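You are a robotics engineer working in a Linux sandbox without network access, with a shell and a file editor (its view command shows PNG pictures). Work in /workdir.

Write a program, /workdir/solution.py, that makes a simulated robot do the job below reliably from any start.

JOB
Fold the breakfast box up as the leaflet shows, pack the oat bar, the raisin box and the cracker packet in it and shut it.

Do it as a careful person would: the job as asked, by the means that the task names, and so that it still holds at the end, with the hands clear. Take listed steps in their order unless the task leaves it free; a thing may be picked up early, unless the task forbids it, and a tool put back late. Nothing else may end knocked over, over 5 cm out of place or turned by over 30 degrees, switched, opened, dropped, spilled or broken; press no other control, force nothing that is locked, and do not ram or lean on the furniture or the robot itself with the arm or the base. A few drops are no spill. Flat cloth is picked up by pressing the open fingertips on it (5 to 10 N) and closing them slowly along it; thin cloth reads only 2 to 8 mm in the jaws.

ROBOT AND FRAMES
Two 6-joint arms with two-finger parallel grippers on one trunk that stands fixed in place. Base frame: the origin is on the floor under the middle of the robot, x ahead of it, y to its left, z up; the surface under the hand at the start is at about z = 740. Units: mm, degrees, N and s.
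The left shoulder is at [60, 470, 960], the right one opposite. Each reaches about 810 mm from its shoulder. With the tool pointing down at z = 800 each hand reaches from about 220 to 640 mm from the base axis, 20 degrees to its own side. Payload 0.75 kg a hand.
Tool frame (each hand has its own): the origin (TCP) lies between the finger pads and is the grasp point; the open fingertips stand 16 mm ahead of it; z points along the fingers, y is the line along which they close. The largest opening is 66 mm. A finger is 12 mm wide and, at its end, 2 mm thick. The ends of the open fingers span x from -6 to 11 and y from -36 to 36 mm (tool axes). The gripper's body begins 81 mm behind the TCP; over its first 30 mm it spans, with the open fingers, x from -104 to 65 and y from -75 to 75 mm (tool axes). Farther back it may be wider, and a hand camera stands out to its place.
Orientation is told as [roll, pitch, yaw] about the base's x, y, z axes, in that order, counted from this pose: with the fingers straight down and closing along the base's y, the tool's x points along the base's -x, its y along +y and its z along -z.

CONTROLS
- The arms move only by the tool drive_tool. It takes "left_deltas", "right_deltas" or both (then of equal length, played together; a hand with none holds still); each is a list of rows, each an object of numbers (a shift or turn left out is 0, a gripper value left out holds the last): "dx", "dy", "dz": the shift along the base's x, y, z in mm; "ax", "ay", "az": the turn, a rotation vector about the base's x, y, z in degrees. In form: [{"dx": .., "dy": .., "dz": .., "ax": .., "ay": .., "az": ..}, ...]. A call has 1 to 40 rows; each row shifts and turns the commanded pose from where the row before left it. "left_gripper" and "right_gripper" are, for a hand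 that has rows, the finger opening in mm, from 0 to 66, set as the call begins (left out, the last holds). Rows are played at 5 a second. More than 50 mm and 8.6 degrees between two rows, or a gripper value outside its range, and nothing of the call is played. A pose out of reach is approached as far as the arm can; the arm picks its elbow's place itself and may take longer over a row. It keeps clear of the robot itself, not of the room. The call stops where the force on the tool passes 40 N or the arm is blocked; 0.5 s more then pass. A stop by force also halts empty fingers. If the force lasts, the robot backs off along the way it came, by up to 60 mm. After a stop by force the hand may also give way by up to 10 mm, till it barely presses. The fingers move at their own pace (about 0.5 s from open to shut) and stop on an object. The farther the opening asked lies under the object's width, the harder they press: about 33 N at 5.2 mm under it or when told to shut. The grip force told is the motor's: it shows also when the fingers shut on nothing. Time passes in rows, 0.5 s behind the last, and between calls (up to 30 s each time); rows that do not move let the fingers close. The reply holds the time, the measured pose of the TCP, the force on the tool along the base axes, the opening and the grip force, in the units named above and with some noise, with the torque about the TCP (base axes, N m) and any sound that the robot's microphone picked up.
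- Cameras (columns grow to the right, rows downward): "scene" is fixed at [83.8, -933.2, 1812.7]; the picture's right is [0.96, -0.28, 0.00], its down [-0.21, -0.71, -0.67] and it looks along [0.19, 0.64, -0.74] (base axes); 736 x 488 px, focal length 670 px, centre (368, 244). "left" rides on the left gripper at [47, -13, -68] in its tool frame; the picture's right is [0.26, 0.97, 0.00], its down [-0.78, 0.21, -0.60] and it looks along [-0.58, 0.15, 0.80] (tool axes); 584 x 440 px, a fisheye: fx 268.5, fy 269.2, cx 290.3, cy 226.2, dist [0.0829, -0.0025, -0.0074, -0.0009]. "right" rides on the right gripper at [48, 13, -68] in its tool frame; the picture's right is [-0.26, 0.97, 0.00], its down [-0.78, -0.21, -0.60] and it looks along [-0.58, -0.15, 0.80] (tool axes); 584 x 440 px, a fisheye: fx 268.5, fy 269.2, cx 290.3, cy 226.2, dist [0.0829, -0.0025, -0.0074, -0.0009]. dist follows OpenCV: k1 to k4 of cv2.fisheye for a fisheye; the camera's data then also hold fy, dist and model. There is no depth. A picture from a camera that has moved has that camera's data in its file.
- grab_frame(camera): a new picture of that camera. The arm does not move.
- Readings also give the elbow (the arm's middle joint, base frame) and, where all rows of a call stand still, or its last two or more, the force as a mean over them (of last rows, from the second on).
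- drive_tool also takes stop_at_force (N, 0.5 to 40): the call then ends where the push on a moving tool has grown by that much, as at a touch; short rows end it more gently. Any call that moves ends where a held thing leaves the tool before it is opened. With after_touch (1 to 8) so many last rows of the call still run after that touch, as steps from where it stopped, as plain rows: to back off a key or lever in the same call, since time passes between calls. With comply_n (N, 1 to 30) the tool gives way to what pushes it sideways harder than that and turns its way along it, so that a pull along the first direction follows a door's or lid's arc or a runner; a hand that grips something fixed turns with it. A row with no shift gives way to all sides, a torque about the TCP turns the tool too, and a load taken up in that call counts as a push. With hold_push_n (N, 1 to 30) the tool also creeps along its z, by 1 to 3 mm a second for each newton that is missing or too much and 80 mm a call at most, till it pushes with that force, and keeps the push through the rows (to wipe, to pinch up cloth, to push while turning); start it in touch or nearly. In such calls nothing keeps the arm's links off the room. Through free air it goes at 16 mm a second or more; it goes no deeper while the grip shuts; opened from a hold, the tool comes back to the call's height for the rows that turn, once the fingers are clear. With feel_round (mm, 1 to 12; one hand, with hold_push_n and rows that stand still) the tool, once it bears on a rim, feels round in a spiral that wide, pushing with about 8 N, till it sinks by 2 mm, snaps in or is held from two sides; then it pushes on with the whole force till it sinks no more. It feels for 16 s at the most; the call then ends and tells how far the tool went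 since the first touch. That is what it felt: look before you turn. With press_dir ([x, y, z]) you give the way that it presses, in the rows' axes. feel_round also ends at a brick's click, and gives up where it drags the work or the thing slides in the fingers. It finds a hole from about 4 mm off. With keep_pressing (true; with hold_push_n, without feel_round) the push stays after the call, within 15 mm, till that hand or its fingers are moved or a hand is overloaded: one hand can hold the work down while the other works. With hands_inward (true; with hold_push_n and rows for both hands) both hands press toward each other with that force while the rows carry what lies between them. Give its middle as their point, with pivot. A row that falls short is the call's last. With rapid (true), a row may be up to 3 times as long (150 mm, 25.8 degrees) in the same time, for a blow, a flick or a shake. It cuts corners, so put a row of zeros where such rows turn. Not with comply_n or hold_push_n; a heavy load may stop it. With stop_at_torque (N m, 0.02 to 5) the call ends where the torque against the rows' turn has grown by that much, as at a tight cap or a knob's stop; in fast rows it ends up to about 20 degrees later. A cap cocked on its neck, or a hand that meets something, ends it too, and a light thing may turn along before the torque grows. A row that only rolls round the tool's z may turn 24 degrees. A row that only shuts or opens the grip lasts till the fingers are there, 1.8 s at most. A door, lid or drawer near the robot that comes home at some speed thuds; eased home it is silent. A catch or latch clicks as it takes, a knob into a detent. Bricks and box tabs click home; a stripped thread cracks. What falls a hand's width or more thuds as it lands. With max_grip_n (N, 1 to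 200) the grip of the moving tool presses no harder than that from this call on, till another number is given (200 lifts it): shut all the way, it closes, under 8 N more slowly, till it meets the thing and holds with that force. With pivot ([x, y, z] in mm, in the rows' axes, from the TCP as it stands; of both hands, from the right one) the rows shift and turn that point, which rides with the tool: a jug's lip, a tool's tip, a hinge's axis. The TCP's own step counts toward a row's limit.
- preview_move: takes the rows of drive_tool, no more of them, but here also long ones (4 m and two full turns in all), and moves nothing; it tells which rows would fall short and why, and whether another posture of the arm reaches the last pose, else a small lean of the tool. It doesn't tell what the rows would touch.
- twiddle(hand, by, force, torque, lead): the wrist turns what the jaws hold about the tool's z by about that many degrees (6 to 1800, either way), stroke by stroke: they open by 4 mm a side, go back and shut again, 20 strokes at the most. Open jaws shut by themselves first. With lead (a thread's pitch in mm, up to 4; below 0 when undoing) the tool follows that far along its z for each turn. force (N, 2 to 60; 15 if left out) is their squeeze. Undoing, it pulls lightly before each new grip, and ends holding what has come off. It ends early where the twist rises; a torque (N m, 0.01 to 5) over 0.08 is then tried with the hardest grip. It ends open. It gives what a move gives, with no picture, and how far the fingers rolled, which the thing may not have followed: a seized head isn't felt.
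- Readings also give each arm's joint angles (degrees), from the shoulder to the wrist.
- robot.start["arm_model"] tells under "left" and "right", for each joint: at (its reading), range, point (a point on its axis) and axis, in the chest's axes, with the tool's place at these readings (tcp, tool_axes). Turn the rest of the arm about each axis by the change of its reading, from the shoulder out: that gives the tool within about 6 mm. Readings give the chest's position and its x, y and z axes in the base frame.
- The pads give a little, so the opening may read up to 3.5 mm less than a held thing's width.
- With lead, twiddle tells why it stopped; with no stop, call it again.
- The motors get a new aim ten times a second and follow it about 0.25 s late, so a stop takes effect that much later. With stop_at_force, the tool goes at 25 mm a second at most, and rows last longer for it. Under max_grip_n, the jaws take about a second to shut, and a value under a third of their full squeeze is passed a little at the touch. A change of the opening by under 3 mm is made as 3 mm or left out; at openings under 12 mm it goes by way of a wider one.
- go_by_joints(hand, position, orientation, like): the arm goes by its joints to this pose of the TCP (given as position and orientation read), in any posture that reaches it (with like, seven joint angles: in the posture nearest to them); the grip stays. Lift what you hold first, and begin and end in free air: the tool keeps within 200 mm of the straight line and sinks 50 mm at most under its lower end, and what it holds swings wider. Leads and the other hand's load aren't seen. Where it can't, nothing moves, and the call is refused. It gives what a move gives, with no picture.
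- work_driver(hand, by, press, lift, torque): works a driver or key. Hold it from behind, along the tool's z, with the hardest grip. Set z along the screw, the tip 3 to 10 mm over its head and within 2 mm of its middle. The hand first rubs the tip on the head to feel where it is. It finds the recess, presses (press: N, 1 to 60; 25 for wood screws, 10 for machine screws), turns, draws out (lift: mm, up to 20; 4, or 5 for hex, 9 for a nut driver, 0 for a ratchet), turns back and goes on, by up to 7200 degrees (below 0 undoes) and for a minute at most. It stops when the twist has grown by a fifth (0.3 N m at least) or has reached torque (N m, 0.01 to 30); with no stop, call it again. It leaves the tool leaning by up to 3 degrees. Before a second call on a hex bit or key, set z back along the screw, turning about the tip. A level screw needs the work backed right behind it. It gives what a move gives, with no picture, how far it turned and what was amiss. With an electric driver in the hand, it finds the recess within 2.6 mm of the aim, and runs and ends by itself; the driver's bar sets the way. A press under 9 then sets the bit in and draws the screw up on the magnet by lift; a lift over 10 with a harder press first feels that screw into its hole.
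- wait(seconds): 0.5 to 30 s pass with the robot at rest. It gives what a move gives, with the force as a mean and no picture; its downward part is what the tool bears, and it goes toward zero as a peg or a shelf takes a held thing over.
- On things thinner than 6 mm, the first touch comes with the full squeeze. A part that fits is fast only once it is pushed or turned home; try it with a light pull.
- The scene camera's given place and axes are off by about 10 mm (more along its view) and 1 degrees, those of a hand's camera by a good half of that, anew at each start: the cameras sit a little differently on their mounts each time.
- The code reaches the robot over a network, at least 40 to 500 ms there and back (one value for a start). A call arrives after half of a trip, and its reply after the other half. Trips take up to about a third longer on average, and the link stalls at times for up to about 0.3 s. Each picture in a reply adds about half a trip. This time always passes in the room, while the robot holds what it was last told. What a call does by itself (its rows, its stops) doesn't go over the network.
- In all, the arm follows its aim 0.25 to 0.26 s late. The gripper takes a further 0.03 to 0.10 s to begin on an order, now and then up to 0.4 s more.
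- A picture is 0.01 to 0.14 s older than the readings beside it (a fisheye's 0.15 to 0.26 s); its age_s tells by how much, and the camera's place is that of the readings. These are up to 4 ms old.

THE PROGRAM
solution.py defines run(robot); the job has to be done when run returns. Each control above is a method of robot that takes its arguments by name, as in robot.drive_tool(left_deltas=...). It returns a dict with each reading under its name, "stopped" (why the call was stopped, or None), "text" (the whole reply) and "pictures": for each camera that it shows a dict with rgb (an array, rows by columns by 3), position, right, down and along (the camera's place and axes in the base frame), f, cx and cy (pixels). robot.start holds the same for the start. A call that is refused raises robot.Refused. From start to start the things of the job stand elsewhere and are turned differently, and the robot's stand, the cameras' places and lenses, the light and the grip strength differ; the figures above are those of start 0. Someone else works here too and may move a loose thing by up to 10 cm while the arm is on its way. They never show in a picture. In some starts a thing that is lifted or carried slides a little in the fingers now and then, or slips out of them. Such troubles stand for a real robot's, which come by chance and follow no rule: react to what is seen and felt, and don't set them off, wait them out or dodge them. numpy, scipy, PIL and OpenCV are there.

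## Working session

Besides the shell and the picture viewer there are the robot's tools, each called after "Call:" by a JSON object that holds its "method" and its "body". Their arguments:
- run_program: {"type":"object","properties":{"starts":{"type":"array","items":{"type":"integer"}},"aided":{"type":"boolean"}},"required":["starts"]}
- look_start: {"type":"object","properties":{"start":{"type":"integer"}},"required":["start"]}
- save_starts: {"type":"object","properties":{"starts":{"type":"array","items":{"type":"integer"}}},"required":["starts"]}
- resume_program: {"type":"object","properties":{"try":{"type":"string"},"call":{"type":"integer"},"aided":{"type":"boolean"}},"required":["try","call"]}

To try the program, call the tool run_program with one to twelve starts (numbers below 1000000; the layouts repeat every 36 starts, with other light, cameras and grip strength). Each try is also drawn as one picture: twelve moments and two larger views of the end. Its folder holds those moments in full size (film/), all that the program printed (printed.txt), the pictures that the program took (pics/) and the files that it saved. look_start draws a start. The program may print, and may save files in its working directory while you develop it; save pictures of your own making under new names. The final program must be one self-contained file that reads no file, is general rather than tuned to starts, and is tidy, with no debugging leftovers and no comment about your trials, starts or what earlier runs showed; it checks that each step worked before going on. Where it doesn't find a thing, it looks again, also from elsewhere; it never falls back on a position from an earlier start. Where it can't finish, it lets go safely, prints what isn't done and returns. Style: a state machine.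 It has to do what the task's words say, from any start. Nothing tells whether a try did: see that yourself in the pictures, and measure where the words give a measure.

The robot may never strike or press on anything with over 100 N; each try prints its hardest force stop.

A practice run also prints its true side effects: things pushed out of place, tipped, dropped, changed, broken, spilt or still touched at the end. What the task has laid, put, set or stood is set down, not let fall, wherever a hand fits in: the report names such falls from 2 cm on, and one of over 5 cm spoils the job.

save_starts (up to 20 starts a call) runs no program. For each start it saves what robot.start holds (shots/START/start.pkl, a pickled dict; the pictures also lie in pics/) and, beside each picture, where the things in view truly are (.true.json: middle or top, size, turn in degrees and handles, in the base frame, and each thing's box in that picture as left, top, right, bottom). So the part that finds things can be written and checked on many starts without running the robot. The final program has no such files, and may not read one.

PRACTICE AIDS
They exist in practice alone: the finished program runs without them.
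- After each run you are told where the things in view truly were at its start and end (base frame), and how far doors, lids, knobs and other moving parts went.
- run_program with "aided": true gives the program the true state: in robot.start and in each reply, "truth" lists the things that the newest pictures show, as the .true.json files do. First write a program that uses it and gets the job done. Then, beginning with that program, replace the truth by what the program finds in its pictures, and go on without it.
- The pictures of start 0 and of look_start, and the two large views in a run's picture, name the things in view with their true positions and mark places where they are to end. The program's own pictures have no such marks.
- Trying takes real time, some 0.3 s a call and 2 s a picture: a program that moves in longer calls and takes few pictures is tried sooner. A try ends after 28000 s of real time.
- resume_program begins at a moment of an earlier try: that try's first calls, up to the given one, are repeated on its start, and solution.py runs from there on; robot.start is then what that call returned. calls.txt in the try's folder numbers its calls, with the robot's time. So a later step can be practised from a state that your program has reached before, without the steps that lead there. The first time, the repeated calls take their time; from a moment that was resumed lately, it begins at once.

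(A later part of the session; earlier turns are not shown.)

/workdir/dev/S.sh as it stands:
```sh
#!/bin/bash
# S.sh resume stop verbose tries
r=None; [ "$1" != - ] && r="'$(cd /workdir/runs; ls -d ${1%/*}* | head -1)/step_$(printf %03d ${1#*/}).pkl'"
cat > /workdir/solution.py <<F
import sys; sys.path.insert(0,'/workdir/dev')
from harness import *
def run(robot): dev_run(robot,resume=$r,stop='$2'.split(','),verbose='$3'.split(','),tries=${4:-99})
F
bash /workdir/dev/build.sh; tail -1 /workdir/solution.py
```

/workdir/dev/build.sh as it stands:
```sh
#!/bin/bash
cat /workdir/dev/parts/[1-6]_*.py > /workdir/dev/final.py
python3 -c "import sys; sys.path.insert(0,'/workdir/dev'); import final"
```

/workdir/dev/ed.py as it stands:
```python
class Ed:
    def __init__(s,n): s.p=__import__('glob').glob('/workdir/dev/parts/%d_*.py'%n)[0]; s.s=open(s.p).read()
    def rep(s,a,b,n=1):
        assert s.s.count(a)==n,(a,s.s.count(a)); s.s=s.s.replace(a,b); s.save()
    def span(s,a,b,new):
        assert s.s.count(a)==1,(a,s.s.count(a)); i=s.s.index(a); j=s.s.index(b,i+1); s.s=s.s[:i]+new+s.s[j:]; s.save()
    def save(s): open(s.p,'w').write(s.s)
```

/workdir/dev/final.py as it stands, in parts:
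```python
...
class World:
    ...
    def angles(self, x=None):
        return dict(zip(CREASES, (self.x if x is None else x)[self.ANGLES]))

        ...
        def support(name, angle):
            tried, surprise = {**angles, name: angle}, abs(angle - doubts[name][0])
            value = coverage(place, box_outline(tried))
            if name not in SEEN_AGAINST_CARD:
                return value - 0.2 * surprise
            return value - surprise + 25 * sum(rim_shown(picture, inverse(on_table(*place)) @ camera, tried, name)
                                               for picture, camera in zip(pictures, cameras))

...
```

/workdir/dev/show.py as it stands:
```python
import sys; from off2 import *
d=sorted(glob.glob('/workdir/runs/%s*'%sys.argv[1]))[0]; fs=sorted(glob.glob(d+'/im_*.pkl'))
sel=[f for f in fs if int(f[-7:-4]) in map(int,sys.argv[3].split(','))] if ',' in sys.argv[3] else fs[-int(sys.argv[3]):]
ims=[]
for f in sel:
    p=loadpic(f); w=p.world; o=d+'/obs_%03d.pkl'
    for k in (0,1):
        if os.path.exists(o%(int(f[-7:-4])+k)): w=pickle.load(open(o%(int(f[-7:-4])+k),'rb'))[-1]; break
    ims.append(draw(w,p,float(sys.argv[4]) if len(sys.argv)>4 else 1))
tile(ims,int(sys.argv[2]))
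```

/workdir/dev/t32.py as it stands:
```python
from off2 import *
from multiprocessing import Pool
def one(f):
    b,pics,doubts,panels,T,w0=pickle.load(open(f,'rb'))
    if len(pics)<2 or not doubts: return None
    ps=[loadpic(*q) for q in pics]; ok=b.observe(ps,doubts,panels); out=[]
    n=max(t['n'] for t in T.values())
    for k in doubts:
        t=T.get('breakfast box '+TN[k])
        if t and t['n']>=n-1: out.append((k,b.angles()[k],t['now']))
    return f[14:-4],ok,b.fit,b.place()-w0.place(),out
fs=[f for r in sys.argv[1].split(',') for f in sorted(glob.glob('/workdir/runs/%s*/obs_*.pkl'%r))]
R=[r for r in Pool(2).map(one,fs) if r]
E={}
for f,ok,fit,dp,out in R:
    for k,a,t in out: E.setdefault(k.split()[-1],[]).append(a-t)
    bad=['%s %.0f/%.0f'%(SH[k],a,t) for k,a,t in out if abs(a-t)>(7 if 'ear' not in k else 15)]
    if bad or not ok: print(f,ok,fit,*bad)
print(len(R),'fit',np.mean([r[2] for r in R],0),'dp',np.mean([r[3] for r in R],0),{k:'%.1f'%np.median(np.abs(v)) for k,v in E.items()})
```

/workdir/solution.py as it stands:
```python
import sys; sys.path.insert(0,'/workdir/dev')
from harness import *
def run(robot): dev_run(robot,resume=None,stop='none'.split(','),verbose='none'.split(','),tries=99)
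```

Call:
{"method": "run_program", "body": {"starts": [8,10,12,15,16,18,19], "aided": true}}

```text
start 8: the program ran to its end; ended at 1013 s after 591 calls; force stops 0; side effects: none; picture: runs/111_start8/film.png
truly, at the start (base frame, mm): breakfast box middle [383.0, -159.0, 741.0], turned -160.0 degrees; oat bar middle [528.0, 174.0, 750.0], turned 154.0 degrees; breakfast box inside top [384.0, -160.0, 743.0], turned -160.0 degrees; raisin box middle [526.0, 34.0, 749.0], turned 112.0 degrees; cracker packet middle [361.0, 187.0, 750.0], turned 11.0 degrees; breakfast box right side middle [270.0, -201.0, 741.0], turned to 0.0 degrees (shut 90.0, open 0.0); breakfast box back wall middle [427.0, -277.0, 741.0], turned to -0.0 degrees (shut 90.0, open 0.0); breakfast box right back ear middle [314.0, -318.0, 741.0], turned to 0.0 degrees (shut 90.0, open 0.0); breakfast box left side middle [496.0, -117.0, 741.0], turned to 0.0 degrees (shut 90.0, open 0.0); breakfast box front wall middle [339.0, -41.0, 741.0], turned to -0.0 degrees (shut 90.0, open 0.0); breakfast box right front ear middle [226.0, -81.0, 741.0], turned to -0.0 degrees (shut 90.0, open 0.0); breakfast box left back ear middle [540.0, -234.0, 741.0], turned to 0.0 degrees (shut 90.0, open 0.0); breakfast box wall top middle [330.0, -15.0, 741.0], turned to 0.0 degrees (shut 90.0, open 0.0); breakfast box inner wall middle [321.0, 10.0, 741.0], turned to 0.0 degrees (shut 90.0, open 0.0); breakfast box left front ear middle [452.0, 3.0, 741.0], turned to -0.0 degrees (shut 90.0, open 0.0); breakfast box lid middle [469.0, -390.0, 741.0], turned to 0.0 degrees (shut 90.0, open 0.0)
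truly, at the end (base frame, mm): breakfast box inside top [373.0, 177.0, 743.0], turned 179.0 degrees; breakfast box wall top middle [374.0, 277.0, 790.0], turned to 79.8 degrees (shut 90.0, open 0.0); breakfast box front wall middle [374.0, 280.0, 766.0], turned to 89.5 degrees (shut 90.0, open 0.0); breakfast box inner wall middle [374.0, 273.0, 767.0], turned to 99.2 degrees (shut 90.0, open 0.0); breakfast box lid flap middle [374.0, 269.0, 763.0], turned to 85.3 degrees (shut 90.0, open 0.0); breakfast box back wall middle [371.0, 76.0, 766.0], turned to 87.5 degrees (shut 90.0, open 0.0); breakfast box lid middle [372.0, 171.0, 786.0], turned to 94.4 degrees (shut 90.0, open 0.0); breakfast box left side middle [469.0, 177.0, 766.0], turned to 90.1 degrees (shut 90.0, open 0.0); breakfast box right side middle [276.0, 180.0, 766.0], turned to 90.8 degrees (shut 90.0, open 0.0); breakfast box right lid wing middle [281.0, 175.0, 767.0], turned to 92.4 degrees (shut 90.0, open 0.0)
truly, parts that move: breakfast box right side turns from 90 (shut) to 0 (open) degrees: 0 at the start, 0 to 161 on the way, 90.8 at the end; breakfast box back wall turns from 90 (shut) to 0 (open) degrees: -0 at the start, -0.7 to 90.5 on the way, 87.5 at the end; breakfast box right back ear turns from 90 (shut) to 0 (open) degrees: 0 at the start, -78.1 to 166.2 on the way, 89.5 at the end; breakfast box left side turns from 90 (shut) to 0 (open) degrees: 0 at the start, 0 to 160.9 on the way, 90.1 at the end; breakfast box front wall turns from 90 (shut) to 0 (open) degrees: -0 at the start, -0.2 to 90.6 on the way, 89.5 at the end; breakfast box right front ear turns from 90 (shut) to 0 (open) degrees: -0 at the start, -78.2 to 164 on the way, 89.6 at the end; breakfast box left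 back ear turns from 90 (shut) to 0 (open) degrees: 0 at the start, -77.8 to 166.1 on the way, 89.4 at the end; breakfast box wall top turns from 90 (shut) to 0 (open) degrees: 0 at the start, -1.7 to 98.2 on the way, 79.8 at the end
The box is folded, packed and shut.

start 10: the program ran to its end; ended at 1131 s after 573 calls; force stops 0; side effects: none; picture: runs/111_start10/film.png
truly, at the start (base frame, mm): breakfast box middle [335.0, -22.0, 741.0], turned 175.0 degrees; oat bar middle [253.0, 392.0, 750.0], turned -6.0 degrees; breakfast box inside top [335.0, -24.0, 743.0], turned 175.0 degrees; raisin box middle [420.0, 389.0, 749.0], turned 81.0 degrees; cracker packet middle [583.0, 158.0, 750.0], turned 11.0 degrees; breakfast box right side middle [215.0, -12.0, 741.0], turned to 0.0 degrees (shut 90.0, open 0.0); breakfast box back wall middle [324.0, -148.0, 741.0], turned to -0.0 degrees (shut 90.0, open 0.0); breakfast box front wall middle [346.0, 103.0, 741.0], turned to -0.0 degrees (shut 90.0, open 0.0); breakfast box right back ear middle [204.0, -136.0, 741.0], turned to 0.0 degrees (shut 90.0, open 0.0); breakfast box right front ear middle [226.0, 115.0, 741.0], turned to -0.0 degrees (shut 90.0, open 0.0); breakfast box wall top middle [348.0, 130.0, 741.0], turned to -0.0 degrees (shut 90.0, open 0.0); breakfast box left side middle [455.0, -33.0, 741.0], turned to 0.0 degrees (shut 90.0, open 0.0); breakfast box inner wall middle [351.0, 157.0, 741.0], turned to 0.0 degrees (shut 90.0, open 0.0); breakfast box left back ear middle [444.0, -158.0, 741.0], turned to 0.0 degrees (shut 90.0, open 0.0); breakfast box left front ear middle [466.0, 94.0, 741.0], turned to -0.0 degrees (shut 90.0, open 0.0); breakfast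 box lid middle [313.0, -268.0, 741.0], turned to 0.0 degrees (shut 90.0, open 0.0)
truly, at the end (base frame, mm): breakfast box wall top middle [363.0, 282.0, 790.0], turned to 79.9 degrees (shut 90.0, open 0.0); breakfast box front wall middle [363.0, 285.0, 766.0], turned to 89.5 degrees (shut 90.0, open 0.0); breakfast box inner wall middle [363.0, 278.0, 767.0], turned to 99.2 degrees (shut 90.0, open 0.0); breakfast box back wall middle [366.0, 81.0, 766.0], turned to 87.6 degrees (shut 90.0, open 0.0); breakfast box lid middle [365.0, 177.0, 786.0], turned to 94.4 degrees (shut 90.0, open 0.0); breakfast box left side middle [461.0, 185.0, 766.0], turned to 90.2 degrees (shut 90.0, open 0.0); breakfast box right side middle [268.0, 182.0, 766.0], turned to 91.1 degrees (shut 90.0, open 0.0); breakfast box right lid wing middle [272.0, 178.0, 767.0], turned to 89.5 degrees (shut 90.0, open 0.0); leaflet middle [717.0, -127.0, 873.0], turned -76.0 degrees
truly, parts that move: breakfast box right side turns from 90 (shut) to 0 (open) degrees: 0 at the start, 0 to 160.7 on the way, 91.1 at the end; breakfast box back wall turns from 90 (shut) to 0 (open) degrees: -0 at the start, -0.2 to 90.5 on the way, 87.6 at the end; breakfast box front wall turns from 90 (shut) to 0 (open) degrees: -0 at the start, -0.2 to 90.6 on the way, 89.5 at the end; breakfast box right back ear turns from 90 (shut) to 0 (open) degrees: 0 at the start, -77.4 to 166.9 on the way, 90 at the end; breakfast box right front ear turns from 90 (shut) to 0 (open) degrees: -0 at the start, -77.5 to 164.6 on the way, 89.6 at the end; breakfast box wall top turns from 90 (shut) to 0 (open) degrees: -0 at the start, -3.1 to 98 on the way, 79.9 at the end; breakfast box left side turns from 90 (shut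) to 0 (open) degrees: 0 at the start, 0 to 161.2 on the way, 90.2 at the end; breakfast box inner wall turns from 90 (shut) to 0 (open) degrees: 0 at the start, -0.1 to 110.3 on the way, 99.2 at the end
The box is folded, packed and shut.

start 12: the program ran to its end; ended at 1069 s after 624 calls; force stops 0; side effects: none; picture: runs/111_start12/film.png
truly, at the start (base frame, mm): breakfast box middle [431.0, -219.0, 741.0], turned 150.0 degrees; oat bar middle [498.0, 162.0, 750.0], turned 15.0 degrees; breakfast box inside top [430.0, -221.0, 743.0], turned 150.0 degrees; raisin box middle [468.0, 78.0, 749.0], turned -36.0 degrees; cracker packet middle [318.0, 116.0, 750.0], turned -30.0 degrees; breakfast box right side middle [327.0, -158.0, 741.0], turned to 0.0 degrees (shut 90.0, open 0.0); breakfast box back wall middle [367.0, -328.0, 741.0], turned to -0.0 degrees (shut 90.0, open 0.0); breakfast box front wall middle [495.0, -111.0, 741.0], turned to -0.0 degrees (shut 90.0, open 0.0); breakfast box left side middle [535.0, -280.0, 741.0], turned to 0.0 degrees (shut 90.0, open 0.0); breakfast box wall top middle [508.0, -87.0, 741.0], turned to 0.0 degrees (shut 90.0, open 0.0); breakfast box right back ear middle [264.0, -266.0, 741.0], turned to 0.0 degrees (shut 90.0, open 0.0); breakfast box right front ear middle [391.0, -48.0, 741.0], turned to -0.0 degrees (shut 90.0, open 0.0); breakfast box inner wall middle [522.0, -64.0, 741.0], turned to 0.0 degrees (shut 90.0, open 0.0); breakfast box left back ear middle [471.0, -388.0, 741.0], turned to 0.0 degrees (shut 90.0, open 0.0); breakfast box left front ear middle [599.0, -170.0, 741.0], turned to -0.0 degrees (shut 90.0, open 0.0); breakfast box lid middle [306.0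, -432.0, 741.0], turned to 0.0 degrees (shut 90.0, open 0.0)
truly, at the end (base frame, mm): breakfast box wall top middle [377.0, 271.0, 790.0], turned to 80.7 degrees (shut 90.0, open 0.0); breakfast box front wall middle [377.0, 274.0, 766.0], turned to 89.5 degrees (shut 90.0, open 0.0); breakfast box inner wall middle [377.0, 267.0, 767.0], turned to 98.3 degrees (shut 90.0, open 0.0); breakfast box back wall middle [373.0, 69.0, 766.0], turned to 87.5 degrees (shut 90.0, open 0.0); breakfast box lid middle [375.0, 165.0, 786.0], turned to 94.4 degrees (shut 90.0, open 0.0); breakfast box left side middle [471.0, 170.0, 766.0], turned to 89.9 degrees (shut 90.0, open 0.0); breakfast box right side middle [279.0, 174.0, 766.0], turned to 91.2 degrees (shut 90.0, open 0.0); leaflet middle [731.0, -248.0, 873.0], turned -102.0 degrees
truly, parts that move: breakfast box right side turns from 90 (shut) to 0 (open) degrees: 0 at the start, 0 to 161.3 on the way, 91.2 at the end; breakfast box back wall turns from 90 (shut) to 0 (open) degrees: -0 at the start, -0.5 to 90.5 on the way, 87.5 at the end; breakfast box front wall turns from 90 (shut) to 0 (open) degrees: -0 at the start, -0.2 to 90.6 on the way, 89.5 at the end; breakfast box left side turns from 90 (shut) to 0 (open) degrees: 0 at the start, 0 to 160.9 on the way, 89.9 at the end; breakfast box wall top turns from 90 (shut) to 0 (open) degrees: 0 at the start, -0.2 to 102.5 on the way, 80.7 at the end; breakfast box right back ear turns from 90 (shut) to 0 (open) degrees: 0 at the start, -78.8 to 165.7 on the way, 89.5 at the end; breakfast box right front ear turns from 90 (shut) to 0 (open) degrees: -0 at the start, -78.9 to 164.7 on the way, 89.6 at the end; breakfast box inner wall turns from 90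 (shut) to 0 (open) degrees: 0 at the start, 0 to 111.1 on the way, 98.3 at the end
The box is folded, packed and shut.

start 15: the program ran to its end; ended at 1276 s after 654 calls; force stops 0; side effects: none; picture: runs/111_start15/film.png
truly, at the start (base frame, mm): breakfast box middle [320.0, -187.0, 741.0], turned -177.0 degrees; oat bar middle [451.0, 228.0, 750.0], turned 112.0 degrees; breakfast box inside top [320.0, -189.0, 743.0], turned -177.0 degrees; raisin box middle [300.0, 144.0, 749.0], turned -66.0 degrees; cracker packet middle [478.0, 47.0, 750.0], turned -96.0 degrees; breakfast box front wall middle [314.0, -61.0, 741.0], turned to -0.0 degrees (shut 90.0, open 0.0); breakfast box wall top middle [313.0, -34.0, 741.0], turned to 0.0 degrees (shut 90.0, open 0.0); breakfast box inner wall middle [311.0, -7.0, 741.0], turned to 0.0 degrees (shut 90.0, open 0.0); breakfast box left side middle [440.0, -181.0, 741.0], turned to 0.0 degrees (shut 90.0, open 0.0); breakfast box left front ear middle [434.0, -54.0, 741.0], turned to -0.0 degrees (shut 90.0, open 0.0); breakfast box right side middle [199.0, -193.0, 741.0], turned to 0.0 degrees (shut 90.0, open 0.0); breakfast box right front ear middle [193.0, -65.0, 741.0], turned to -0.0 degrees (shut 90.0, open 0.0); breakfast box back wall middle [326.0, -313.0, 741.0], turned to -0.0 degrees (shut 90.0, open 0.0); breakfast box left back ear middle [446.0, -306.0, 741.0], turned to 0.0 degrees (shut 90.0, open 0.0); breakfast box right back ear middle [205.0, -318.0, 741.0], turned to 0.0 degrees (shut 90.0, open 0.0); breakfast box lid middle [331.0, -433.0, 741.0], turned to 0.0 degrees (shut 90.0, open 0.0)
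truly, at the end (base frame, mm): breakfast box wall top middle [379.0, 267.0, 790.0], turned to 80.9 degrees (shut 90.0, open 0.0); breakfast box front wall middle [379.0, 270.0, 766.0], turned to 89.5 degrees (shut 90.0, open 0.0); breakfast box inner wall middle [379.0, 263.0, 767.0], turned to 98.1 degrees (shut 90.0, open 0.0); breakfast box back wall middle [371.0, 66.0, 766.0], turned to 87.5 degrees (shut 90.0, open 0.0); breakfast box lid middle [375.0, 161.0, 786.0], turned to 94.4 degrees (shut 90.0, open 0.0); breakfast box left side middle [472.0, 165.0, 766.0], turned to 89.9 degrees (shut 90.0, open 0.0); breakfast box right side middle [279.0, 172.0, 766.0], turned to 91.0 degrees (shut 90.0, open 0.0)
truly, parts that move: breakfast box front wall turns from 90 (shut) to 0 (open) degrees: -0 at the start, -0.1 to 90.6 on the way, 89.5 at the end; breakfast box wall top turns from 90 (shut) to 0 (open) degrees: 0 at the start, -1.2 to 101 on the way, 80.9 at the end; breakfast box inner wall turns from 90 (shut) to 0 (open) degrees: 0 at the start, 0 to 110.8 on the way, 98.1 at the end; breakfast box left side turns from 90 (shut) to 0 (open) degrees: 0 at the start, 0 to 160.5 on the way, 89.9 at the end; breakfast box left front ear turns from 90 (shut) to 0 (open) degrees: -0 at the start, -76.8 to 168.5 on the way, 89.6 at the end; breakfast box right side turns from 90 (shut) to 0 (open) degrees: 0 at the start, 0 to 161.6 on the way, 91 at the end; breakfast box right front ear turns from 90 (shut) to 0 (open) degrees: -0 at the start, -78.9 to 164.7 on the way, 89.6 at the end; breakfast box back wall turns from 90 (shut) to 0 (open) degrees: -0 at the start, -0.7 to 90.5 on the way, 87.5 at the end
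The box is folded, packed and shut.

start 16: the program ran to its end; ended at 1261 s after 667 calls; force stops 1, the hardest at 40 N; side effects: none; picture: runs/111_start16/film.png
truly, at the start (base frame, mm): breakfast box middle [474.0, -218.0, 741.0], turned 175.0 degrees; oat bar middle [379.0, 204.0, 750.0], turned -15.0 degrees; breakfast box inside top [473.0, -220.0, 743.0], turned 175.0 degrees; raisin box middle [301.0, -3.0, 749.0], turned -33.0 degrees; cracker packet middle [620.0, 209.0, 750.0], turned 81.0 degrees; breakfast box right side middle [353.0, -208.0, 741.0], turned to 0.0 degrees (shut 90.0, open 0.0); breakfast box right front ear middle [364.0, -81.0, 741.0], turned to -0.0 degrees (shut 90.0, open 0.0); breakfast box right back ear middle [343.0, -333.0, 741.0], turned to 0.0 degrees (shut 90.0, open 0.0); breakfast box front wall middle [484.0, -93.0, 741.0], turned to -0.0 degrees (shut 90.0, open 0.0); breakfast box inner wall middle [489.0, -39.0, 741.0], turned to 0.0 degrees (shut 90.0, open 0.0); breakfast box wall top middle [487.0, -66.0, 741.0], turned to -0.0 degrees (shut 90.0, open 0.0); breakfast box back wall middle [463.0, -344.0, 741.0], turned to -0.0 degrees (shut 90.0, open 0.0); breakfast box left side middle [594.0, -229.0, 741.0], turned to 0.0 degrees (shut 90.0, open 0.0); breakfast box left front ear middle [605.0, -102.0, 741.0], turned to -0.0 degrees (shut 90.0, open 0.0); breakfast box right lid wing middle [342.0, -458.0, 741.0], turned to 0.0 degrees (shut 90.0, open 0.0); breakfast box left back ear middle [583.0, -354.0, 741.0], turned to 0.0 degrees (shut 90.0, open 0.0)
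truly, at the end (base frame, mm): breakfast box wall top middle [386.0, 255.0, 790.0], turned to 79.4 degrees (shut 90.0, open 0.0); breakfast box front wall middle [386.0, 258.0, 766.0], turned to 89.5 degrees (shut 90.0, open 0.0); breakfast box inner wall middle [386.0, 251.0, 767.0], turned to 99.6 degrees (shut 90.0, open 0.0); breakfast box back wall middle [375.0, 54.0, 766.0], turned to 87.5 degrees (shut 90.0, open 0.0); breakfast box lid middle [380.0, 149.0, 786.0], turned to 94.4 degrees (shut 90.0, open 0.0); breakfast box left side middle [477.0, 151.0, 766.0], turned to 91.4 degrees (shut 90.0, open 0.0); breakfast box right side middle [285.0, 161.0, 766.0], turned to 91.4 degrees (shut 90.0, open 0.0)
truly, parts that move: breakfast box right side turns from 90 (shut) to 0 (open) degrees: 0 at the start, 0 to 161 on the way, 91.4 at the end; breakfast box right front ear turns from 90 (shut) to 0 (open) degrees: -0 at the start, -78.4 to 164.6 on the way, 89.6 at the end; breakfast box right back ear turns from 90 (shut) to 0 (open) degrees: 0 at the start, -78.3 to 167.5 on the way, 89.9 at the end; breakfast box front wall turns from 90 (shut) to 0 (open) degrees: -0 at the start, -0.2 to 90.6 on the way, 89.5 at the end; breakfast box inner wall turns from 90 (shut) to 0 (open) degrees: 0 at the start, 0 to 111.3 on the way, 99.6 at the end; breakfast box wall top turns from 90 (shut) to 0 (open) degrees: -0 at the start, -0.9 to 97.5 on the way, 79.4 at the end; breakfast box back wall turns from 90 (shut) to 0 (open) degrees: -0 at the start, -0.6 to 90.5 on the way, 87.5 at the end; breakfast box left side turns from 90 (shut) to 0 (open) degrees: 0 at the start, 0 to 160.1 on the way, 91.4 at the end
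Setback at the side walls: stopped in row 6 (right hand): the force on the tool passed its limit at 40 N (the readings are from after the stop); the commanded pose is now the measured one
The box is folded, packed and shut.

start 18: the program ran to its end; ended at 1238 s after 662 calls; force stops 1, the hardest at 40 N; side effects: none; picture: runs/111_start18/film.png
truly, at the start (base frame, mm): breakfast box middle [460.0, -187.0, 741.0], turned -172.0 degrees; oat bar middle [236.0, 118.0, 750.0], turned 12.0 degrees; breakfast box inside top [460.0, -188.0, 743.0], turned -172.0 degrees; raisin box middle [403.0, 281.0, 749.0], turned 119.0 degrees; cracker packet middle [397.0, 88.0, 750.0], turned 49.0 degrees; breakfast box right front ear middle [323.0, -77.0, 741.0], turned to -0.0 degrees (shut 90.0, open 0.0); breakfast box right side middle [340.0, -203.0, 741.0], turned to 0.0 degrees (shut 90.0, open 0.0); breakfast box front wall middle [442.0, -62.0, 741.0], turned to -0.0 degrees (shut 90.0, open 0.0); breakfast box wall top middle [439.0, -35.0, 741.0], turned to 0.0 degrees (shut 90.0, open 0.0); breakfast box inner wall middle [435.0, -8.0, 741.0], turned to 0.0 degrees (shut 90.0, open 0.0); breakfast box right back ear middle [357.0, -327.0, 741.0], turned to 0.0 degrees (shut 90.0, open 0.0); breakfast box back wall middle [477.0, -311.0, 741.0], turned to -0.0 degrees (shut 90.0, open 0.0); breakfast box left front ear middle [562.0, -44.0, 741.0], turned to -0.0 degrees (shut 90.0, open 0.0); breakfast box left side middle [579.0, -170.0, 741.0], turned to 0.0 degrees (shut 90.0, open 0.0); breakfast box left back ear middle [596.0, -294.0, 741.0], turned to 0.0 degrees (shut 90.0, open 0.0); breakfast box right lid wing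 middle [383.0, -449.0, 741.0], turned to 0.0 degrees (shut 90.0, open 0.0)
truly, at the end (base frame, mm): breakfast box wall top middle [383.0, 268.0, 790.0], turned to 79.9 degrees (shut 90.0, open 0.0); breakfast box front wall middle [384.0, 271.0, 766.0], turned to 89.5 degrees (shut 90.0, open 0.0); breakfast box inner wall middle [383.0, 264.0, 767.0], turned to 99.1 degrees (shut 90.0, open 0.0); breakfast box back wall middle [375.0, 67.0, 766.0], turned to 87.5 degrees (shut 90.0, open 0.0); breakfast box lid middle [379.0, 162.0, 786.0], turned to 94.4 degrees (shut 90.0, open 0.0); breakfast box left side middle [475.0, 165.0, 766.0], turned to 90.2 degrees (shut 90.0, open 0.0); breakfast box right side middle [283.0, 174.0, 766.0], turned to 91.5 degrees (shut 90.0, open 0.0); breakfast box right lid wing middle [287.0, 169.0, 767.0], turned to 90.0 degrees (shut 90.0, open 0.0); leaflet middle [770.0, -136.0, 873.0], turned -89.0 degrees
truly, parts that move: breakfast box right front ear turns from 90 (shut) to 0 (open) degrees: -0 at the start, -78.9 to 165 on the way, 89.6 at the end; breakfast box right side turns from 90 (shut) to 0 (open) degrees: 0 at the start, 0 to 161.4 on the way, 91.5 at the end; breakfast box front wall turns from 90 (shut) to 0 (open) degrees: -0 at the start, -0.2 to 90.6 on the way, 89.5 at the end; breakfast box wall top turns from 90 (shut) to 0 (open) degrees: 0 at the start, -0.2 to 102.7 on the way, 79.9 at the end; breakfast box inner wall turns from 90 (shut) to 0 (open) degrees: 0 at the start, 0 to 110.8 on the way, 99.1 at the end; breakfast box right back ear turns from 90 (shut) to 0 (open) degrees: 0 at the start, -78.9 to 166.4 on the way, 89.5 at the end; breakfast box back wall turns from 90 (shut) to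 0 (open) degrees: -0 at the start, -0.5 to 90.5 on the way, 87.5 at the end; breakfast box left front ear turns from 90 (shut) to 0 (open) degrees: -0 at the start, -77.3 to 164.2 on the way, 89.6 at the end
Setback at the side walls: stopped in row 6 (right hand): the force on the tool passed its limit at 40 N (the readings are from after the stop); the commanded pose is now the measured one
The box is folded, packed and shut.

start 19: the program ran to its end; ended at 1099 s after 615 calls; force stops 0; side effects: none; picture: runs/111_start19/film.png
truly, at the start (base frame, mm): breakfast box middle [306.0, -73.0, 741.0], turned -175.0 degrees; oat bar middle [254.0, 378.0, 750.0], turned 13.0 degrees; breakfast box inside top [306.0, -75.0, 743.0], turned -175.0 degrees; raisin box middle [420.0, 226.0, 749.0], turned -86.0 degrees; cracker packet middle [455.0, 330.0, 750.0], turned -109.0 degrees; breakfast box left side middle [426.0, -62.0, 741.0], turned to 0.0 degrees (shut 90.0, open 0.0); breakfast box front wall middle [295.0, 52.0, 741.0], turned to -0.0 degrees (shut 90.0, open 0.0); breakfast box left front ear middle [415.0, 65.0, 741.0], turned to -0.0 degrees (shut 90.0, open 0.0); breakfast box wall top middle [292.0, 79.0, 741.0], turned to 0.0 degrees (shut 90.0, open 0.0); breakfast box inner wall middle [290.0, 106.0, 741.0], turned to 0.0 degrees (shut 90.0, open 0.0); breakfast box right side middle [186.0, -84.0, 741.0], turned to 0.0 degrees (shut 90.0, open 0.0); breakfast box back wall middle [318.0, -198.0, 741.0], turned to -0.0 degrees (shut 90.0, open 0.0); breakfast box left back ear middle [438.0, -187.0, 741.0], turned to 0.0 degrees (shut 90.0, open 0.0); breakfast box right front ear middle [175.0, 43.0, 741.0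], turned to -0.0 degrees (shut 90.0, open 0.0); breakfast box right back ear middle [198.0, -209.0, 741.0], turned to 0.0 degrees (shut 90.0, open 0.0); leaflet middle [665.0, -170.0, 873.0], turned -95.0 degrees
truly, at the end (base frame, mm): breakfast box wall top middle [388.0, 263.0, 790.0], turned to 80.3 degrees (shut 90.0, open 0.0); breakfast box front wall middle [388.0, 266.0, 766.0], turned to 89.5 degrees (shut 90.0, open 0.0); breakfast box inner wall middle [388.0, 259.0, 767.0], turned to 98.8 degrees (shut 90.0, open 0.0); breakfast box back wall middle [388.0, 62.0, 766.0], turned to 87.5 degrees (shut 90.0, open 0.0); breakfast box lid middle [388.0, 158.0, 786.0], turned to 94.4 degrees (shut 90.0, open 0.0); breakfast box left side middle [484.0, 164.0, 766.0], turned to 91.4 degrees (shut 90.0, open 0.0); breakfast box right side middle [292.0, 165.0, 766.0], turned to 90.4 degrees (shut 90.0, open 0.0); leaflet middle [665.0, -170.0, 873.0], turned -95.0 degrees
truly, parts that move: breakfast box left side turns from 90 (shut) to 0 (open) degrees: 0 at the start, 0 to 160.9 on the way, 91.4 at the end; breakfast box front wall turns from 90 (shut) to 0 (open) degrees: -0 at the start, -0.2 to 90.6 on the way, 89.5 at the end; breakfast box left front ear turns from 90 (shut) to 0 (open) degrees: -0 at the start, -78.1 to 165.2 on the way, 89.6 at the end; breakfast box wall top turns from 90 (shut) to 0 (open) degrees: 0 at the start, -0.1 to 98.2 on the way, 80.3 at the end; breakfast box inner wall turns from 90 (shut) to 0 (open) degrees: 0 at the start, 0 to 111.2 on the way, 98.8 at the end; breakfast box right side turns from 90 (shut) to 0 (open) degrees: 0 at the start, 0 to 161.1 on the way, 90.4 at the end; breakfast box back wall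 turns from 90 (shut) to 0 (open) degrees: -0 at the start, -0.7 to 90.5 on the way, 87.5 at the end; breakfast box left back ear turns from 90 (shut) to 0 (open) degrees: 0 at the start, -78.1 to 166.5 on the way, 89.5 at the end
The box is folded, packed and shut.
```

```bash
cd /workdir/dev; bash C.sh | sed 's/ ERR\[[^]]*\]//g; s/ [nf]w [89][0-9]//g; s/ lid -[0-9]//g' | cut -c1-1500
```

```text
== 111_start10
move_packet:c:p (34) move_box drag_blank (44) (62) nip:n:s (73) sweep:n:s (103) move_box (115) nip:f:s (127) sweep:f:s (161) ear:f:f:b:e (179) ear:f:f:f:e (197) move_box (209) ear:n:n:b:e (227) ear:n:n:f:e (245) move_box (257) nip:i (268 inner 11) break_wall_top (288 front 28 inner 15) lock_front "304 heard: click, click" (310 front 90 inner 99) move_box (328) break_back_wall (344) raise_back_wall (356) start_wing:n (373 nw 17) wing:n sweep:n:w (400) start_wing:f (417 fw 16) wing:f sweep:f:w (453 fw 100) move_box (465 fw 100) tuck (479 tuck 19/59 fw 100) tuck (496 tuck 66 fw 100) move_packet:o:b (514 tuck 66 fw 100) move_packet:c:p (532 tuck 66 fw 100) move_packet:r:b (550 tuck 66 fw 100) shut_lid (573 lid 94 tuck 95/85 fw 100) 
  !!The box is folded, packed and shut. END 573 t 1129.8
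== 111_start12
move_packet:c:p move_packet:o:b move_packet:r:b (64) move_box drag_blank (74) move_box drag_blank (84) (102) nip:n:s (113) sweep:n:s (145) move_box (157) nip:f:s (169) nip:f:s (181) move_box (193) sweep:f:s (227) move_box (239) ear:f:f:b:e (257) ear:f:f:f:e (275) move_box (287) ear:n:n:b:e (305) ear:n:n:f:e (323) move_box (335) nip:i (346 inner 8) break_wall_top (366 front 31) lock_front "378 heard: click, click" (384 front 90 top 71/80 inner 98) move_box (402) break_back_wall (418) raise_back_wall (430) start_wing:n (447 nw 17) wing:n sweep:n:w (477 nw 124/94) start_wing:f (494 nw 125/93 fw 16) wing:f sweep:f:w (530 nw 125/93) tuck (547 tuck 60 nw 125/93) move_packet:o:b (565 nw 126/93) move_packet:c:p (583 nw 126/93) move_packet:r:b (601 nw 126/93) shut_lid (624 lid 94 tuck 50/85) 
  !!The box is folded, packed and shut. END 624 t 1068.3
== 111_start15
move_packet:r:b move_packet:o:b move_packet:c:p (70) move_box drag_blank (80) move_box drag_blank (90) (108) nip:n:s (119) nip:n:s (133) move_box drag_blank (143) sweep:n:s (171) move_box (183) nip:f:s (195) nip:f:s (207) sweep:f:s (241) move_box (253) ear:f:f:b:e (271) ear:f:f:f:e (289) move_box (301) ear:n:n:b:e (319) ear:n:n:f:e (337) move_box (349) nip:i (361 inner 9) break_wall_top (381 front 28) lock_front "393 heard: click, click" (399 front 90 top 70/81 inner 98) move_box (417) break_back_wall (433) raise_back_wall (445) start_wing:n (462 nw 17) wing:n sweep:n:w (492) start_wing:f (509 fw 16) wing:f sweep:f:w (545) tuck (560 tuck 21/57) tuck (577 tuck 64) move_packet:o:b (595 tuck 64) move_packet:c:p (613 tuck 64) move_packet:r:b (631 tuck 64) shut_lid (654 lid 94 tuck 85) 
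  !!The box is folded, packed and shut. END 654 t 1275.5
== 111_start16
move_packet:o:b move_packet:r:b (59) move_box drag_blank (69) move_box drag_blank (79) (97) nip:n:s (108) nip:n:s STOP115:r40N let_go (123) sweep:n:s (155) move_box (167) nip:f:s (179) nip:f:s (191) move_box (203) sweep:f:s (237) move_box (249) ear:f:f:b:e (267) ear:f:f:f:e (285) move_box (297) ear:n:n:b:e (315) ear:n:n:f:e (333) move_box (345) nip:i (356 inner 11) break_wall_top (376 front 32) lock_front "394 heard: click, click" (402 front 90 inner 100) move_box (420) break_back_wall (436) raise_back_wall (448) start_wing:n (465 nw 16) wing:n sweep:n:w (495 fs 92) start_wing:f (512 fs 92 fw 16) wing:f sweep:f:w (548 fs 91) tuck (562 tuck 19/58 fs 91) tuck (579 tuck 78/67 fs 91) move_packet:o:b (597 tuck 78/67) move_packet:c:p nudge_packet:c:p (608 tuck 78/67) move_packet:c:p (626 tuck 79/67) move_packet:r:b (644 tuck 79/67) shut_lid (667 lid 94 tuck 85) 
  !!The box is folded, packed and shut. END 667 t 1260.6
== 111_start18
move_packet:o:b move_packet:c:p (49) move_box drag_blank (59) move_box drag_blank (69) (87) nip:n:s (98) nip:n:s (109) nip:n:s STOP116:r40N let_go (124) sweep:n:s (157) move_box (169) nip:f:s (181) nip:f:s (193) sweep:f:s (227) move_box (239) ear:f:f:b:e (257) ear:f:f:f:e (275) ear:n:n:b:e (293) move_box (305) ear:n:n:f:e (323) move_box (335) nip:i (346 inner 10) break_wall_top (366 front 30) lock_front "382 heard: click, click" (388 front 90 top 71/80 inner 100) move_packet:r:b move_box (427) break_back_wall (443) raise_back_wall (455) start_wing:n (472 nw 17) wing:n sweep:n:w (501) start_wing:f (518 fs 90 fw 16) wing:f sweep:f:w (554) tuck (569 tuck 21/60) tuck (585 tuck 63) move_packet:o:b (603) move_packet:c:p (621) move_packet:r:b (639) shut_lid (662 lid 94 tuck 85 fs 90)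 
  !!The box is folded, packed and shut. END 662 t 1237.1
== 111_start19
move_packet:r:b (34) move_box drag_blank (44) (62) nip:n:s (73) sweep:n:s (105) move_box (117) nip:f:s (129) sweep:f:s (163) ear:f:f:b:e (181) ear:f:f:f:e (199) move_box (211) ear:n:n:b:e (229) ear:n:n:f:e (247) move_box (259) nip:i (270 inner 9) break_wall_top (290 front 36) lock_front "302 heard: click, click" (308 front 90 inner 99) move_packet:c:p move_box (347) break_back_wall (363) raise_back_wall (375) start_wing:n (392 nw 16) wing:n sweep:n:w (421) start_wing:f (438 fw 16) wing:f sweep:f:w (474 ns 90) tuck (489 tuck 16/57) move_box (501 tuck 16/57 fs 92 fw 106/97) tuck (517 tuck 62 fs 92) move_packet:o:b STOP526:left tool (538) move_packet:o:b (556) move_packet:c:p (574) move_packet:r:b (592) shut_lid (615 lid 94 tuck 59/85 fs 91) 
  !!The box is folded, packed and shut. END 615 t 1098.3
== 111_start8
move_packet:c:p move_packet:o:b move_packet:r:b (70) move_box drag_blank (80) move_box drag_blank (90) (108) nip:n:s (119) sweep:n:s (153) move_box (165) nip:f:s (177) sweep:f:s (210) ear:f:f:b:e (228) ear:f:f:f:e (246) move_box (258) ear:n:n:b:e (276) ear:n:n:f:e (294) move_box (306) nip:i (317 inner 10) break_wall_top (337 front 29) lock_front "349 heard: click, click" (355 front 90 inner 99) move_box (373) break_back_wall (389) raise_back_wall (401) start_wing:n (418 nw 17) wing:n sweep:n:w (446) start_wing:f (463 fw 16) wing:f sweep:f:w (499) tuck (514 tuck 57) move_packet:o:b (532) move_packet:c:p (550) move_packet:r:b (568) shut_lid (591 lid 94 tuck 95/85) 
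  !!The box is folded, packed and shut. END 591 t 1013.2
```

```bash
cd /workdir/dev; grep -n "tuck 1[0-9]/\|tuck 2[0-9]/" /workdir/runs/111*/log.txt | cut -c1-170; python3 show.py 111_start15 2 559,560,576,577
```

```text
/workdir/runs/111_start10/log.txt:98:  survey 479 t948 [380 163 -0.2] err [8.9 -2.3 -1.2]  240/254 back 19/(19.7) lid 2/-1.5 tuck 19/58.9 nw 93/89.6 fw 107/100.0
/workdir/runs/111_start15/log.txt:126:  survey 560 t1093 [383 164 -1.5] err [6.4 4.5 0.5]  285/303 back 18/(20.0) lid 2/-1.6 tuck 21/56.7 fw 104/98.3
/workdir/runs/111_start16/log.txt:124:  survey 562 t1064 [389 153 -3.4] err [5.2 5.5 -0.4]  238/254 back 19/(19.9) lid 1/-1.5 tuck 19/57.7 fs 95/91.4 fw 106/98.2
/workdir/runs/111_start18/log.txt:127:  survey 569 t1065 [388 160 -2.4] err [6.8 7.0 0.6]  228/239 back 18/(19.6) lid 2/-1.5 tuck 21/60.1 nfe 84/89.6 nw 97/90.0 fw 106/99
/workdir/runs/111_start19/log.txt:103:  survey 489 t865 [375 173 -2.4] err [-4.3 2.3 0.6]  312/327 back 18/(19.6) lid 3/-1.3 tuck 16/57.1 fw 105/97.3
/workdir/runs/111_start19/log.txt:106:  survey 501 t887 [388 155 0.4] err [-3.4 4.8 0.4]  242/291 lid 3/-1.4 tuck 16/57.1 fs 95/91.5 fw 106/97.3
```

View /workdir/pics/m.png

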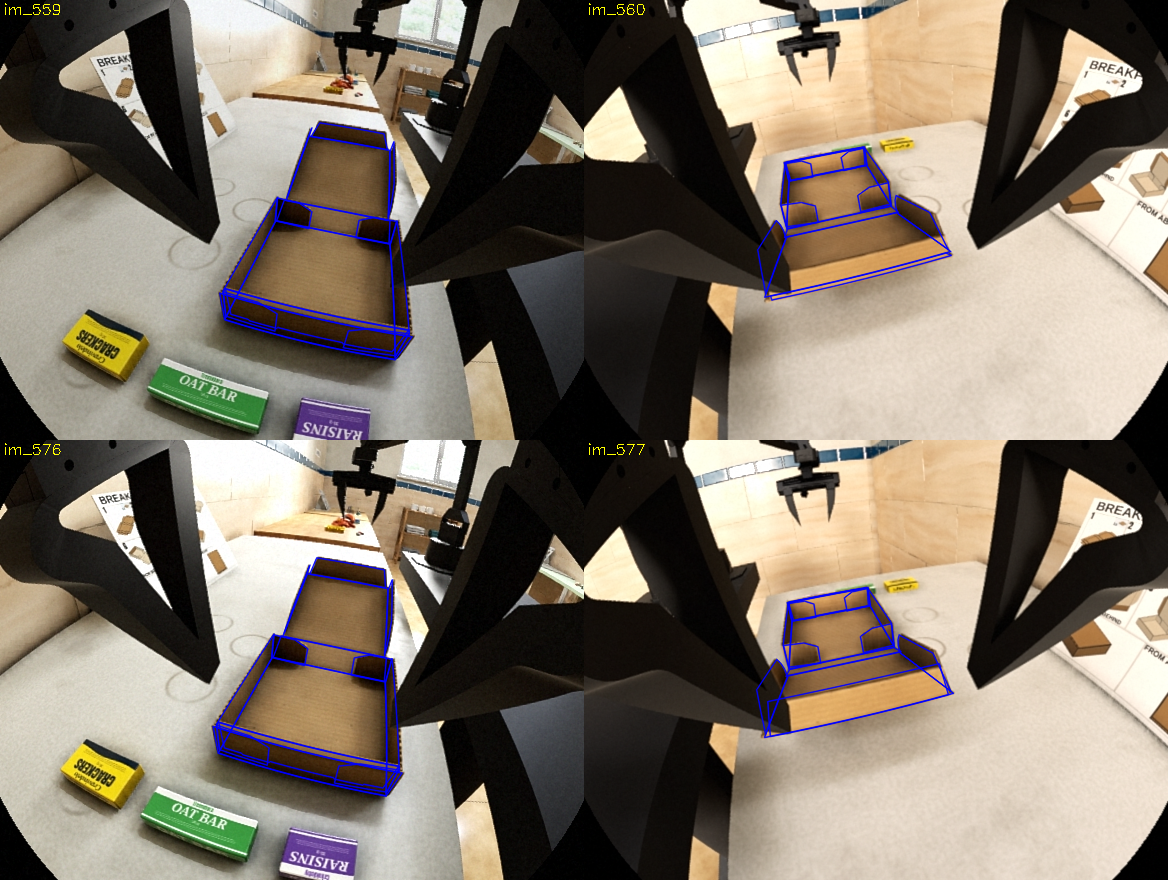

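```bash
cd /workdir/dev; python3 - <<'E'
from ed import Ed
e=Ed(4)
e.rep('''                angles[name] = max(np.arange(least, most + 1.0, 3.0), key=lambda angle: support(name, angle))
''','''                tried = np.arange(least, most + 1.0, 3.0)
                for _ in range(2):
                    angles[name] = max(tried, key=lambda angle: support(name, angle))
                    tried = angles[name] + np.array([-1.5, -0.75, 0, 0.75, 1.5])
''')
E
bash build.sh; time python3 t32.py 111,104_start1,104_start5,104_start7,109 | grep -v "top 7[0-9]/8[01]$"
```

```text
111_start12/obs_624 True (np.int64(404), 425) tuck 69/85
111_start19/obs_615 True (np.int64(360), 374) tuck 68/85
111_start8/obs_591 True (np.int64(367), 380) tuck 69/85
104_start13/obs_388 True (np.int64(262), 273) nw 32/15
104_start13/obs_418 True (np.int64(267), 276) nw 40/90
104_start13/obs_440 True (np.int64(268), 275) nw 43/94
104_start13/obs_474 True (np.int64(270), 283) nw 33/97
104_start13/obs_501 True (np.int64(270), 277) nw 46/99
104_start13/obs_535 True (np.int64(252), 258) nw 32/100
104_start13/obs_560 True (np.int64(271), 278) nw 39/101
104_start13/obs_599 True (np.int64(255), 265) nw 32/101
253 fit [285.4 306.1] dp [0. 0. 0.] {'ear': '0.9', 'inner': '1.4', 'front': '1.0', 'top': '2.8', 'back': '0.9', 'lid': '1.1', 'wing': '2.6', 'tuck': '0.9'}
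real	1m46.951s
user	3m28.083s
sys	0m0.885s
```

```bash
cd /workdir/runs; for r in 111_start18 111_start16 111_start15 111_start12; do echo $r; grep -A3 "> nip right" $r/log.txt | grep -o "[nf]s -\?[0-9]*/[(0-9.)-]*\|STOP.*hand" | tr '\n' ';'; echo; done; cd ../dev; ls /workdir/runs/111_start18/step_0[789]*; bash S.sh 111_start18/84 ears nip 3
```

```text
111_start18
ns 3/(3.9);STOP 116 stopped in row 6 (right hand;fs 3/(4.0);fs 16/(16.1);
111_start16
ns 1/(3.2);STOP 115 stopped in row 6 (right hand;fs 1/(2.4);fs 8/(9.0);
111_start15
ns 5/(6.1);ns 15/(17.9);fs 1/(1.9);fs 14/(14.7);
111_start12
ns 10/(11.3);fs 7/(7.6);fs 16/(17.0);
/workdir/runs/111_start18/step_084.pkl
/workdir/runs/111_start18/step_095.pkl
def run(robot): dev_run(robot,resume='111_start18/step_084.pkl',stop='ears'.split(','),verbose='nip'.split(','),tries=3)
```

Call:
{"method": "resume_program", "body": {"try": "runs/111_start18", "call": 84, "aided": true}}

```text
start 18: the program ran to its end; ended at 364 s after 129 calls; force stops 1, the hardest at 40 N; side effects: none; picture: runs/112_start18/film.png
truly, at the start (base frame, mm): breakfast box middle [460.0, -187.0, 741.0], turned -172.0 degrees; oat bar middle [236.0, 118.0, 750.0], turned 12.0 degrees; breakfast box inside top [460.0, -188.0, 743.0], turned -172.0 degrees; raisin box middle [403.0, 281.0, 749.0], turned 119.0 degrees; cracker packet middle [397.0, 88.0, 750.0], turned 49.0 degrees; breakfast box right front ear middle [323.0, -77.0, 741.0], turned to -0.0 degrees (shut 90.0, open 0.0); breakfast box right side middle [340.0, -203.0, 741.0], turned to 0.0 degrees (shut 90.0, open 0.0); breakfast box front wall middle [442.0, -62.0, 741.0], turned to -0.0 degrees (shut 90.0, open 0.0); breakfast box wall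 top middle [439.0, -35.0, 741.0], turned to 0.0 degrees (shut 90.0, open 0.0); breakfast box inner wall middle [435.0, -8.0, 741.0], turned to 0.0 degrees (shut 90.0, open 0.0); breakfast box right back ear middle [357.0, -327.0, 741.0], turned to 0.0 degrees (shut 90.0, open 0.0); breakfast box back wall middle [477.0, -311.0, 741.0], turned to -0.0 degrees (shut 90.0, open 0.0); breakfast box left front ear middle [562.0, -44.0, 741.0], turned to -0.0 degrees (shut 90.0, open 0.0); breakfast box left side middle [579.0, -170.0, 741.0], turned to 0.0 degrees (shut 90.0, open 0.0); breakfast box left back ear middle [596.0, -294.0, 741.0], turned to 0.0 degrees (shut 90.0, open 0.0); breakfast box right lid wing middle [383.0, -449.0, 741.0], turned to 0.0 degrees (shut 90.0, open 0.0)
truly, at the end (base frame, mm): breakfast box middle [358.0, -61.0, 741.0], turned 179.0 degrees; oat bar middle [499.0, 343.0, 750.0], turned -1.0 degrees; breakfast box inside top [358.0, -63.0, 743.0], turned 179.0 degrees; raisin box middle [403.0, 281.0, 749.0], turned 119.0 degrees; cracker packet middle [564.0, 272.0, 750.0], turned -1.0 degrees; breakfast box inner wall middle [363.0, 119.0, 742.0], turned to 0.1 degrees (shut 90.0, open 0.0); breakfast box wall top middle [362.0, 92.0, 742.0], turned to -0.1 degrees (shut 90.0, open 0.0); breakfast box back wall middle [355.0, -187.0, 741.0], turned to -0.0 degrees (shut 90.0, open 0.0); breakfast box lid middle [352.0, -307.0, 741.0], turned to -0.0 degrees (shut 90.0, open 0.0); breakfast box front wall middle [361.0, 65.0, 742.0], turned to 0.0 degrees (shut 90.0, open 0.0); breakfast box left back ear middle [468.0, -183.0, 765.0], turned to -37.0 degrees (shut 90.0, open 0.0); breakfast box right back ear middle [241.0,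 -177.0, 765.0], turned to -40.7 degrees (shut 90.0, open 0.0); breakfast box left front ear middle [475.0, 58.0, 765.0], turned to -37.0 degrees (shut 90.0, open 0.0); breakfast box right front ear middle [246.0, 63.0, 766.0], turned to -40.5 degrees (shut 90.0, open 0.0); breakfast box left lid wing middle [462.0, -313.0, 742.0], turned to 0.2 degrees (shut 90.0, open 0.0); breakfast box right lid wing middle [241.0, -307.0, 742.0], turned to 0.2 degrees (shut 90.0, open 0.0)
truly, parts that move: breakfast box right front ear turns from 90 (shut) to 0 (open) degrees: -0 at the start, -78.9 to 0.2 on the way, -40.5 at the end; breakfast box right side turns from 90 (shut) to 0 (open) degrees: 0 at the start, 0 to 161.8 on the way, 90.1 at the end; breakfast box front wall turns from 90 (shut) to 0 (open) degrees: -0 at the start, -0.1 to 0.6 on the way, 0 at the end; breakfast box wall top turns from 90 (shut) to 0 (open) degrees: 0 at the start, -0.2 to 0 on the way, -0.1 at the end; breakfast box inner wall turns from 90 (shut) to 0 (open) degrees: 0 at the start, 0 to 0.2 on the way, 0.1 at the end; breakfast box right back ear turns from 90 (shut) to 0 (open) degrees: 0 at the start, -78.9 to 0.2 on the way, -40.7 at the end; breakfast box back wall turns from 90 (shut) to 0 (open) degrees: -0 at the start, -0.1 to 0.3 on the way, -0 at the end; breakfast box left front ear turns from 90 (shut) to 0 (open) degrees: -0 at the start, -76.3 to 0.1 on the way, -37 at the end
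Setback at the side walls: stopped in row 1 (right hand): the force on the tool passed its limit at 40 N (the readings are from after the stop); the commanded pose is now the measured one
```

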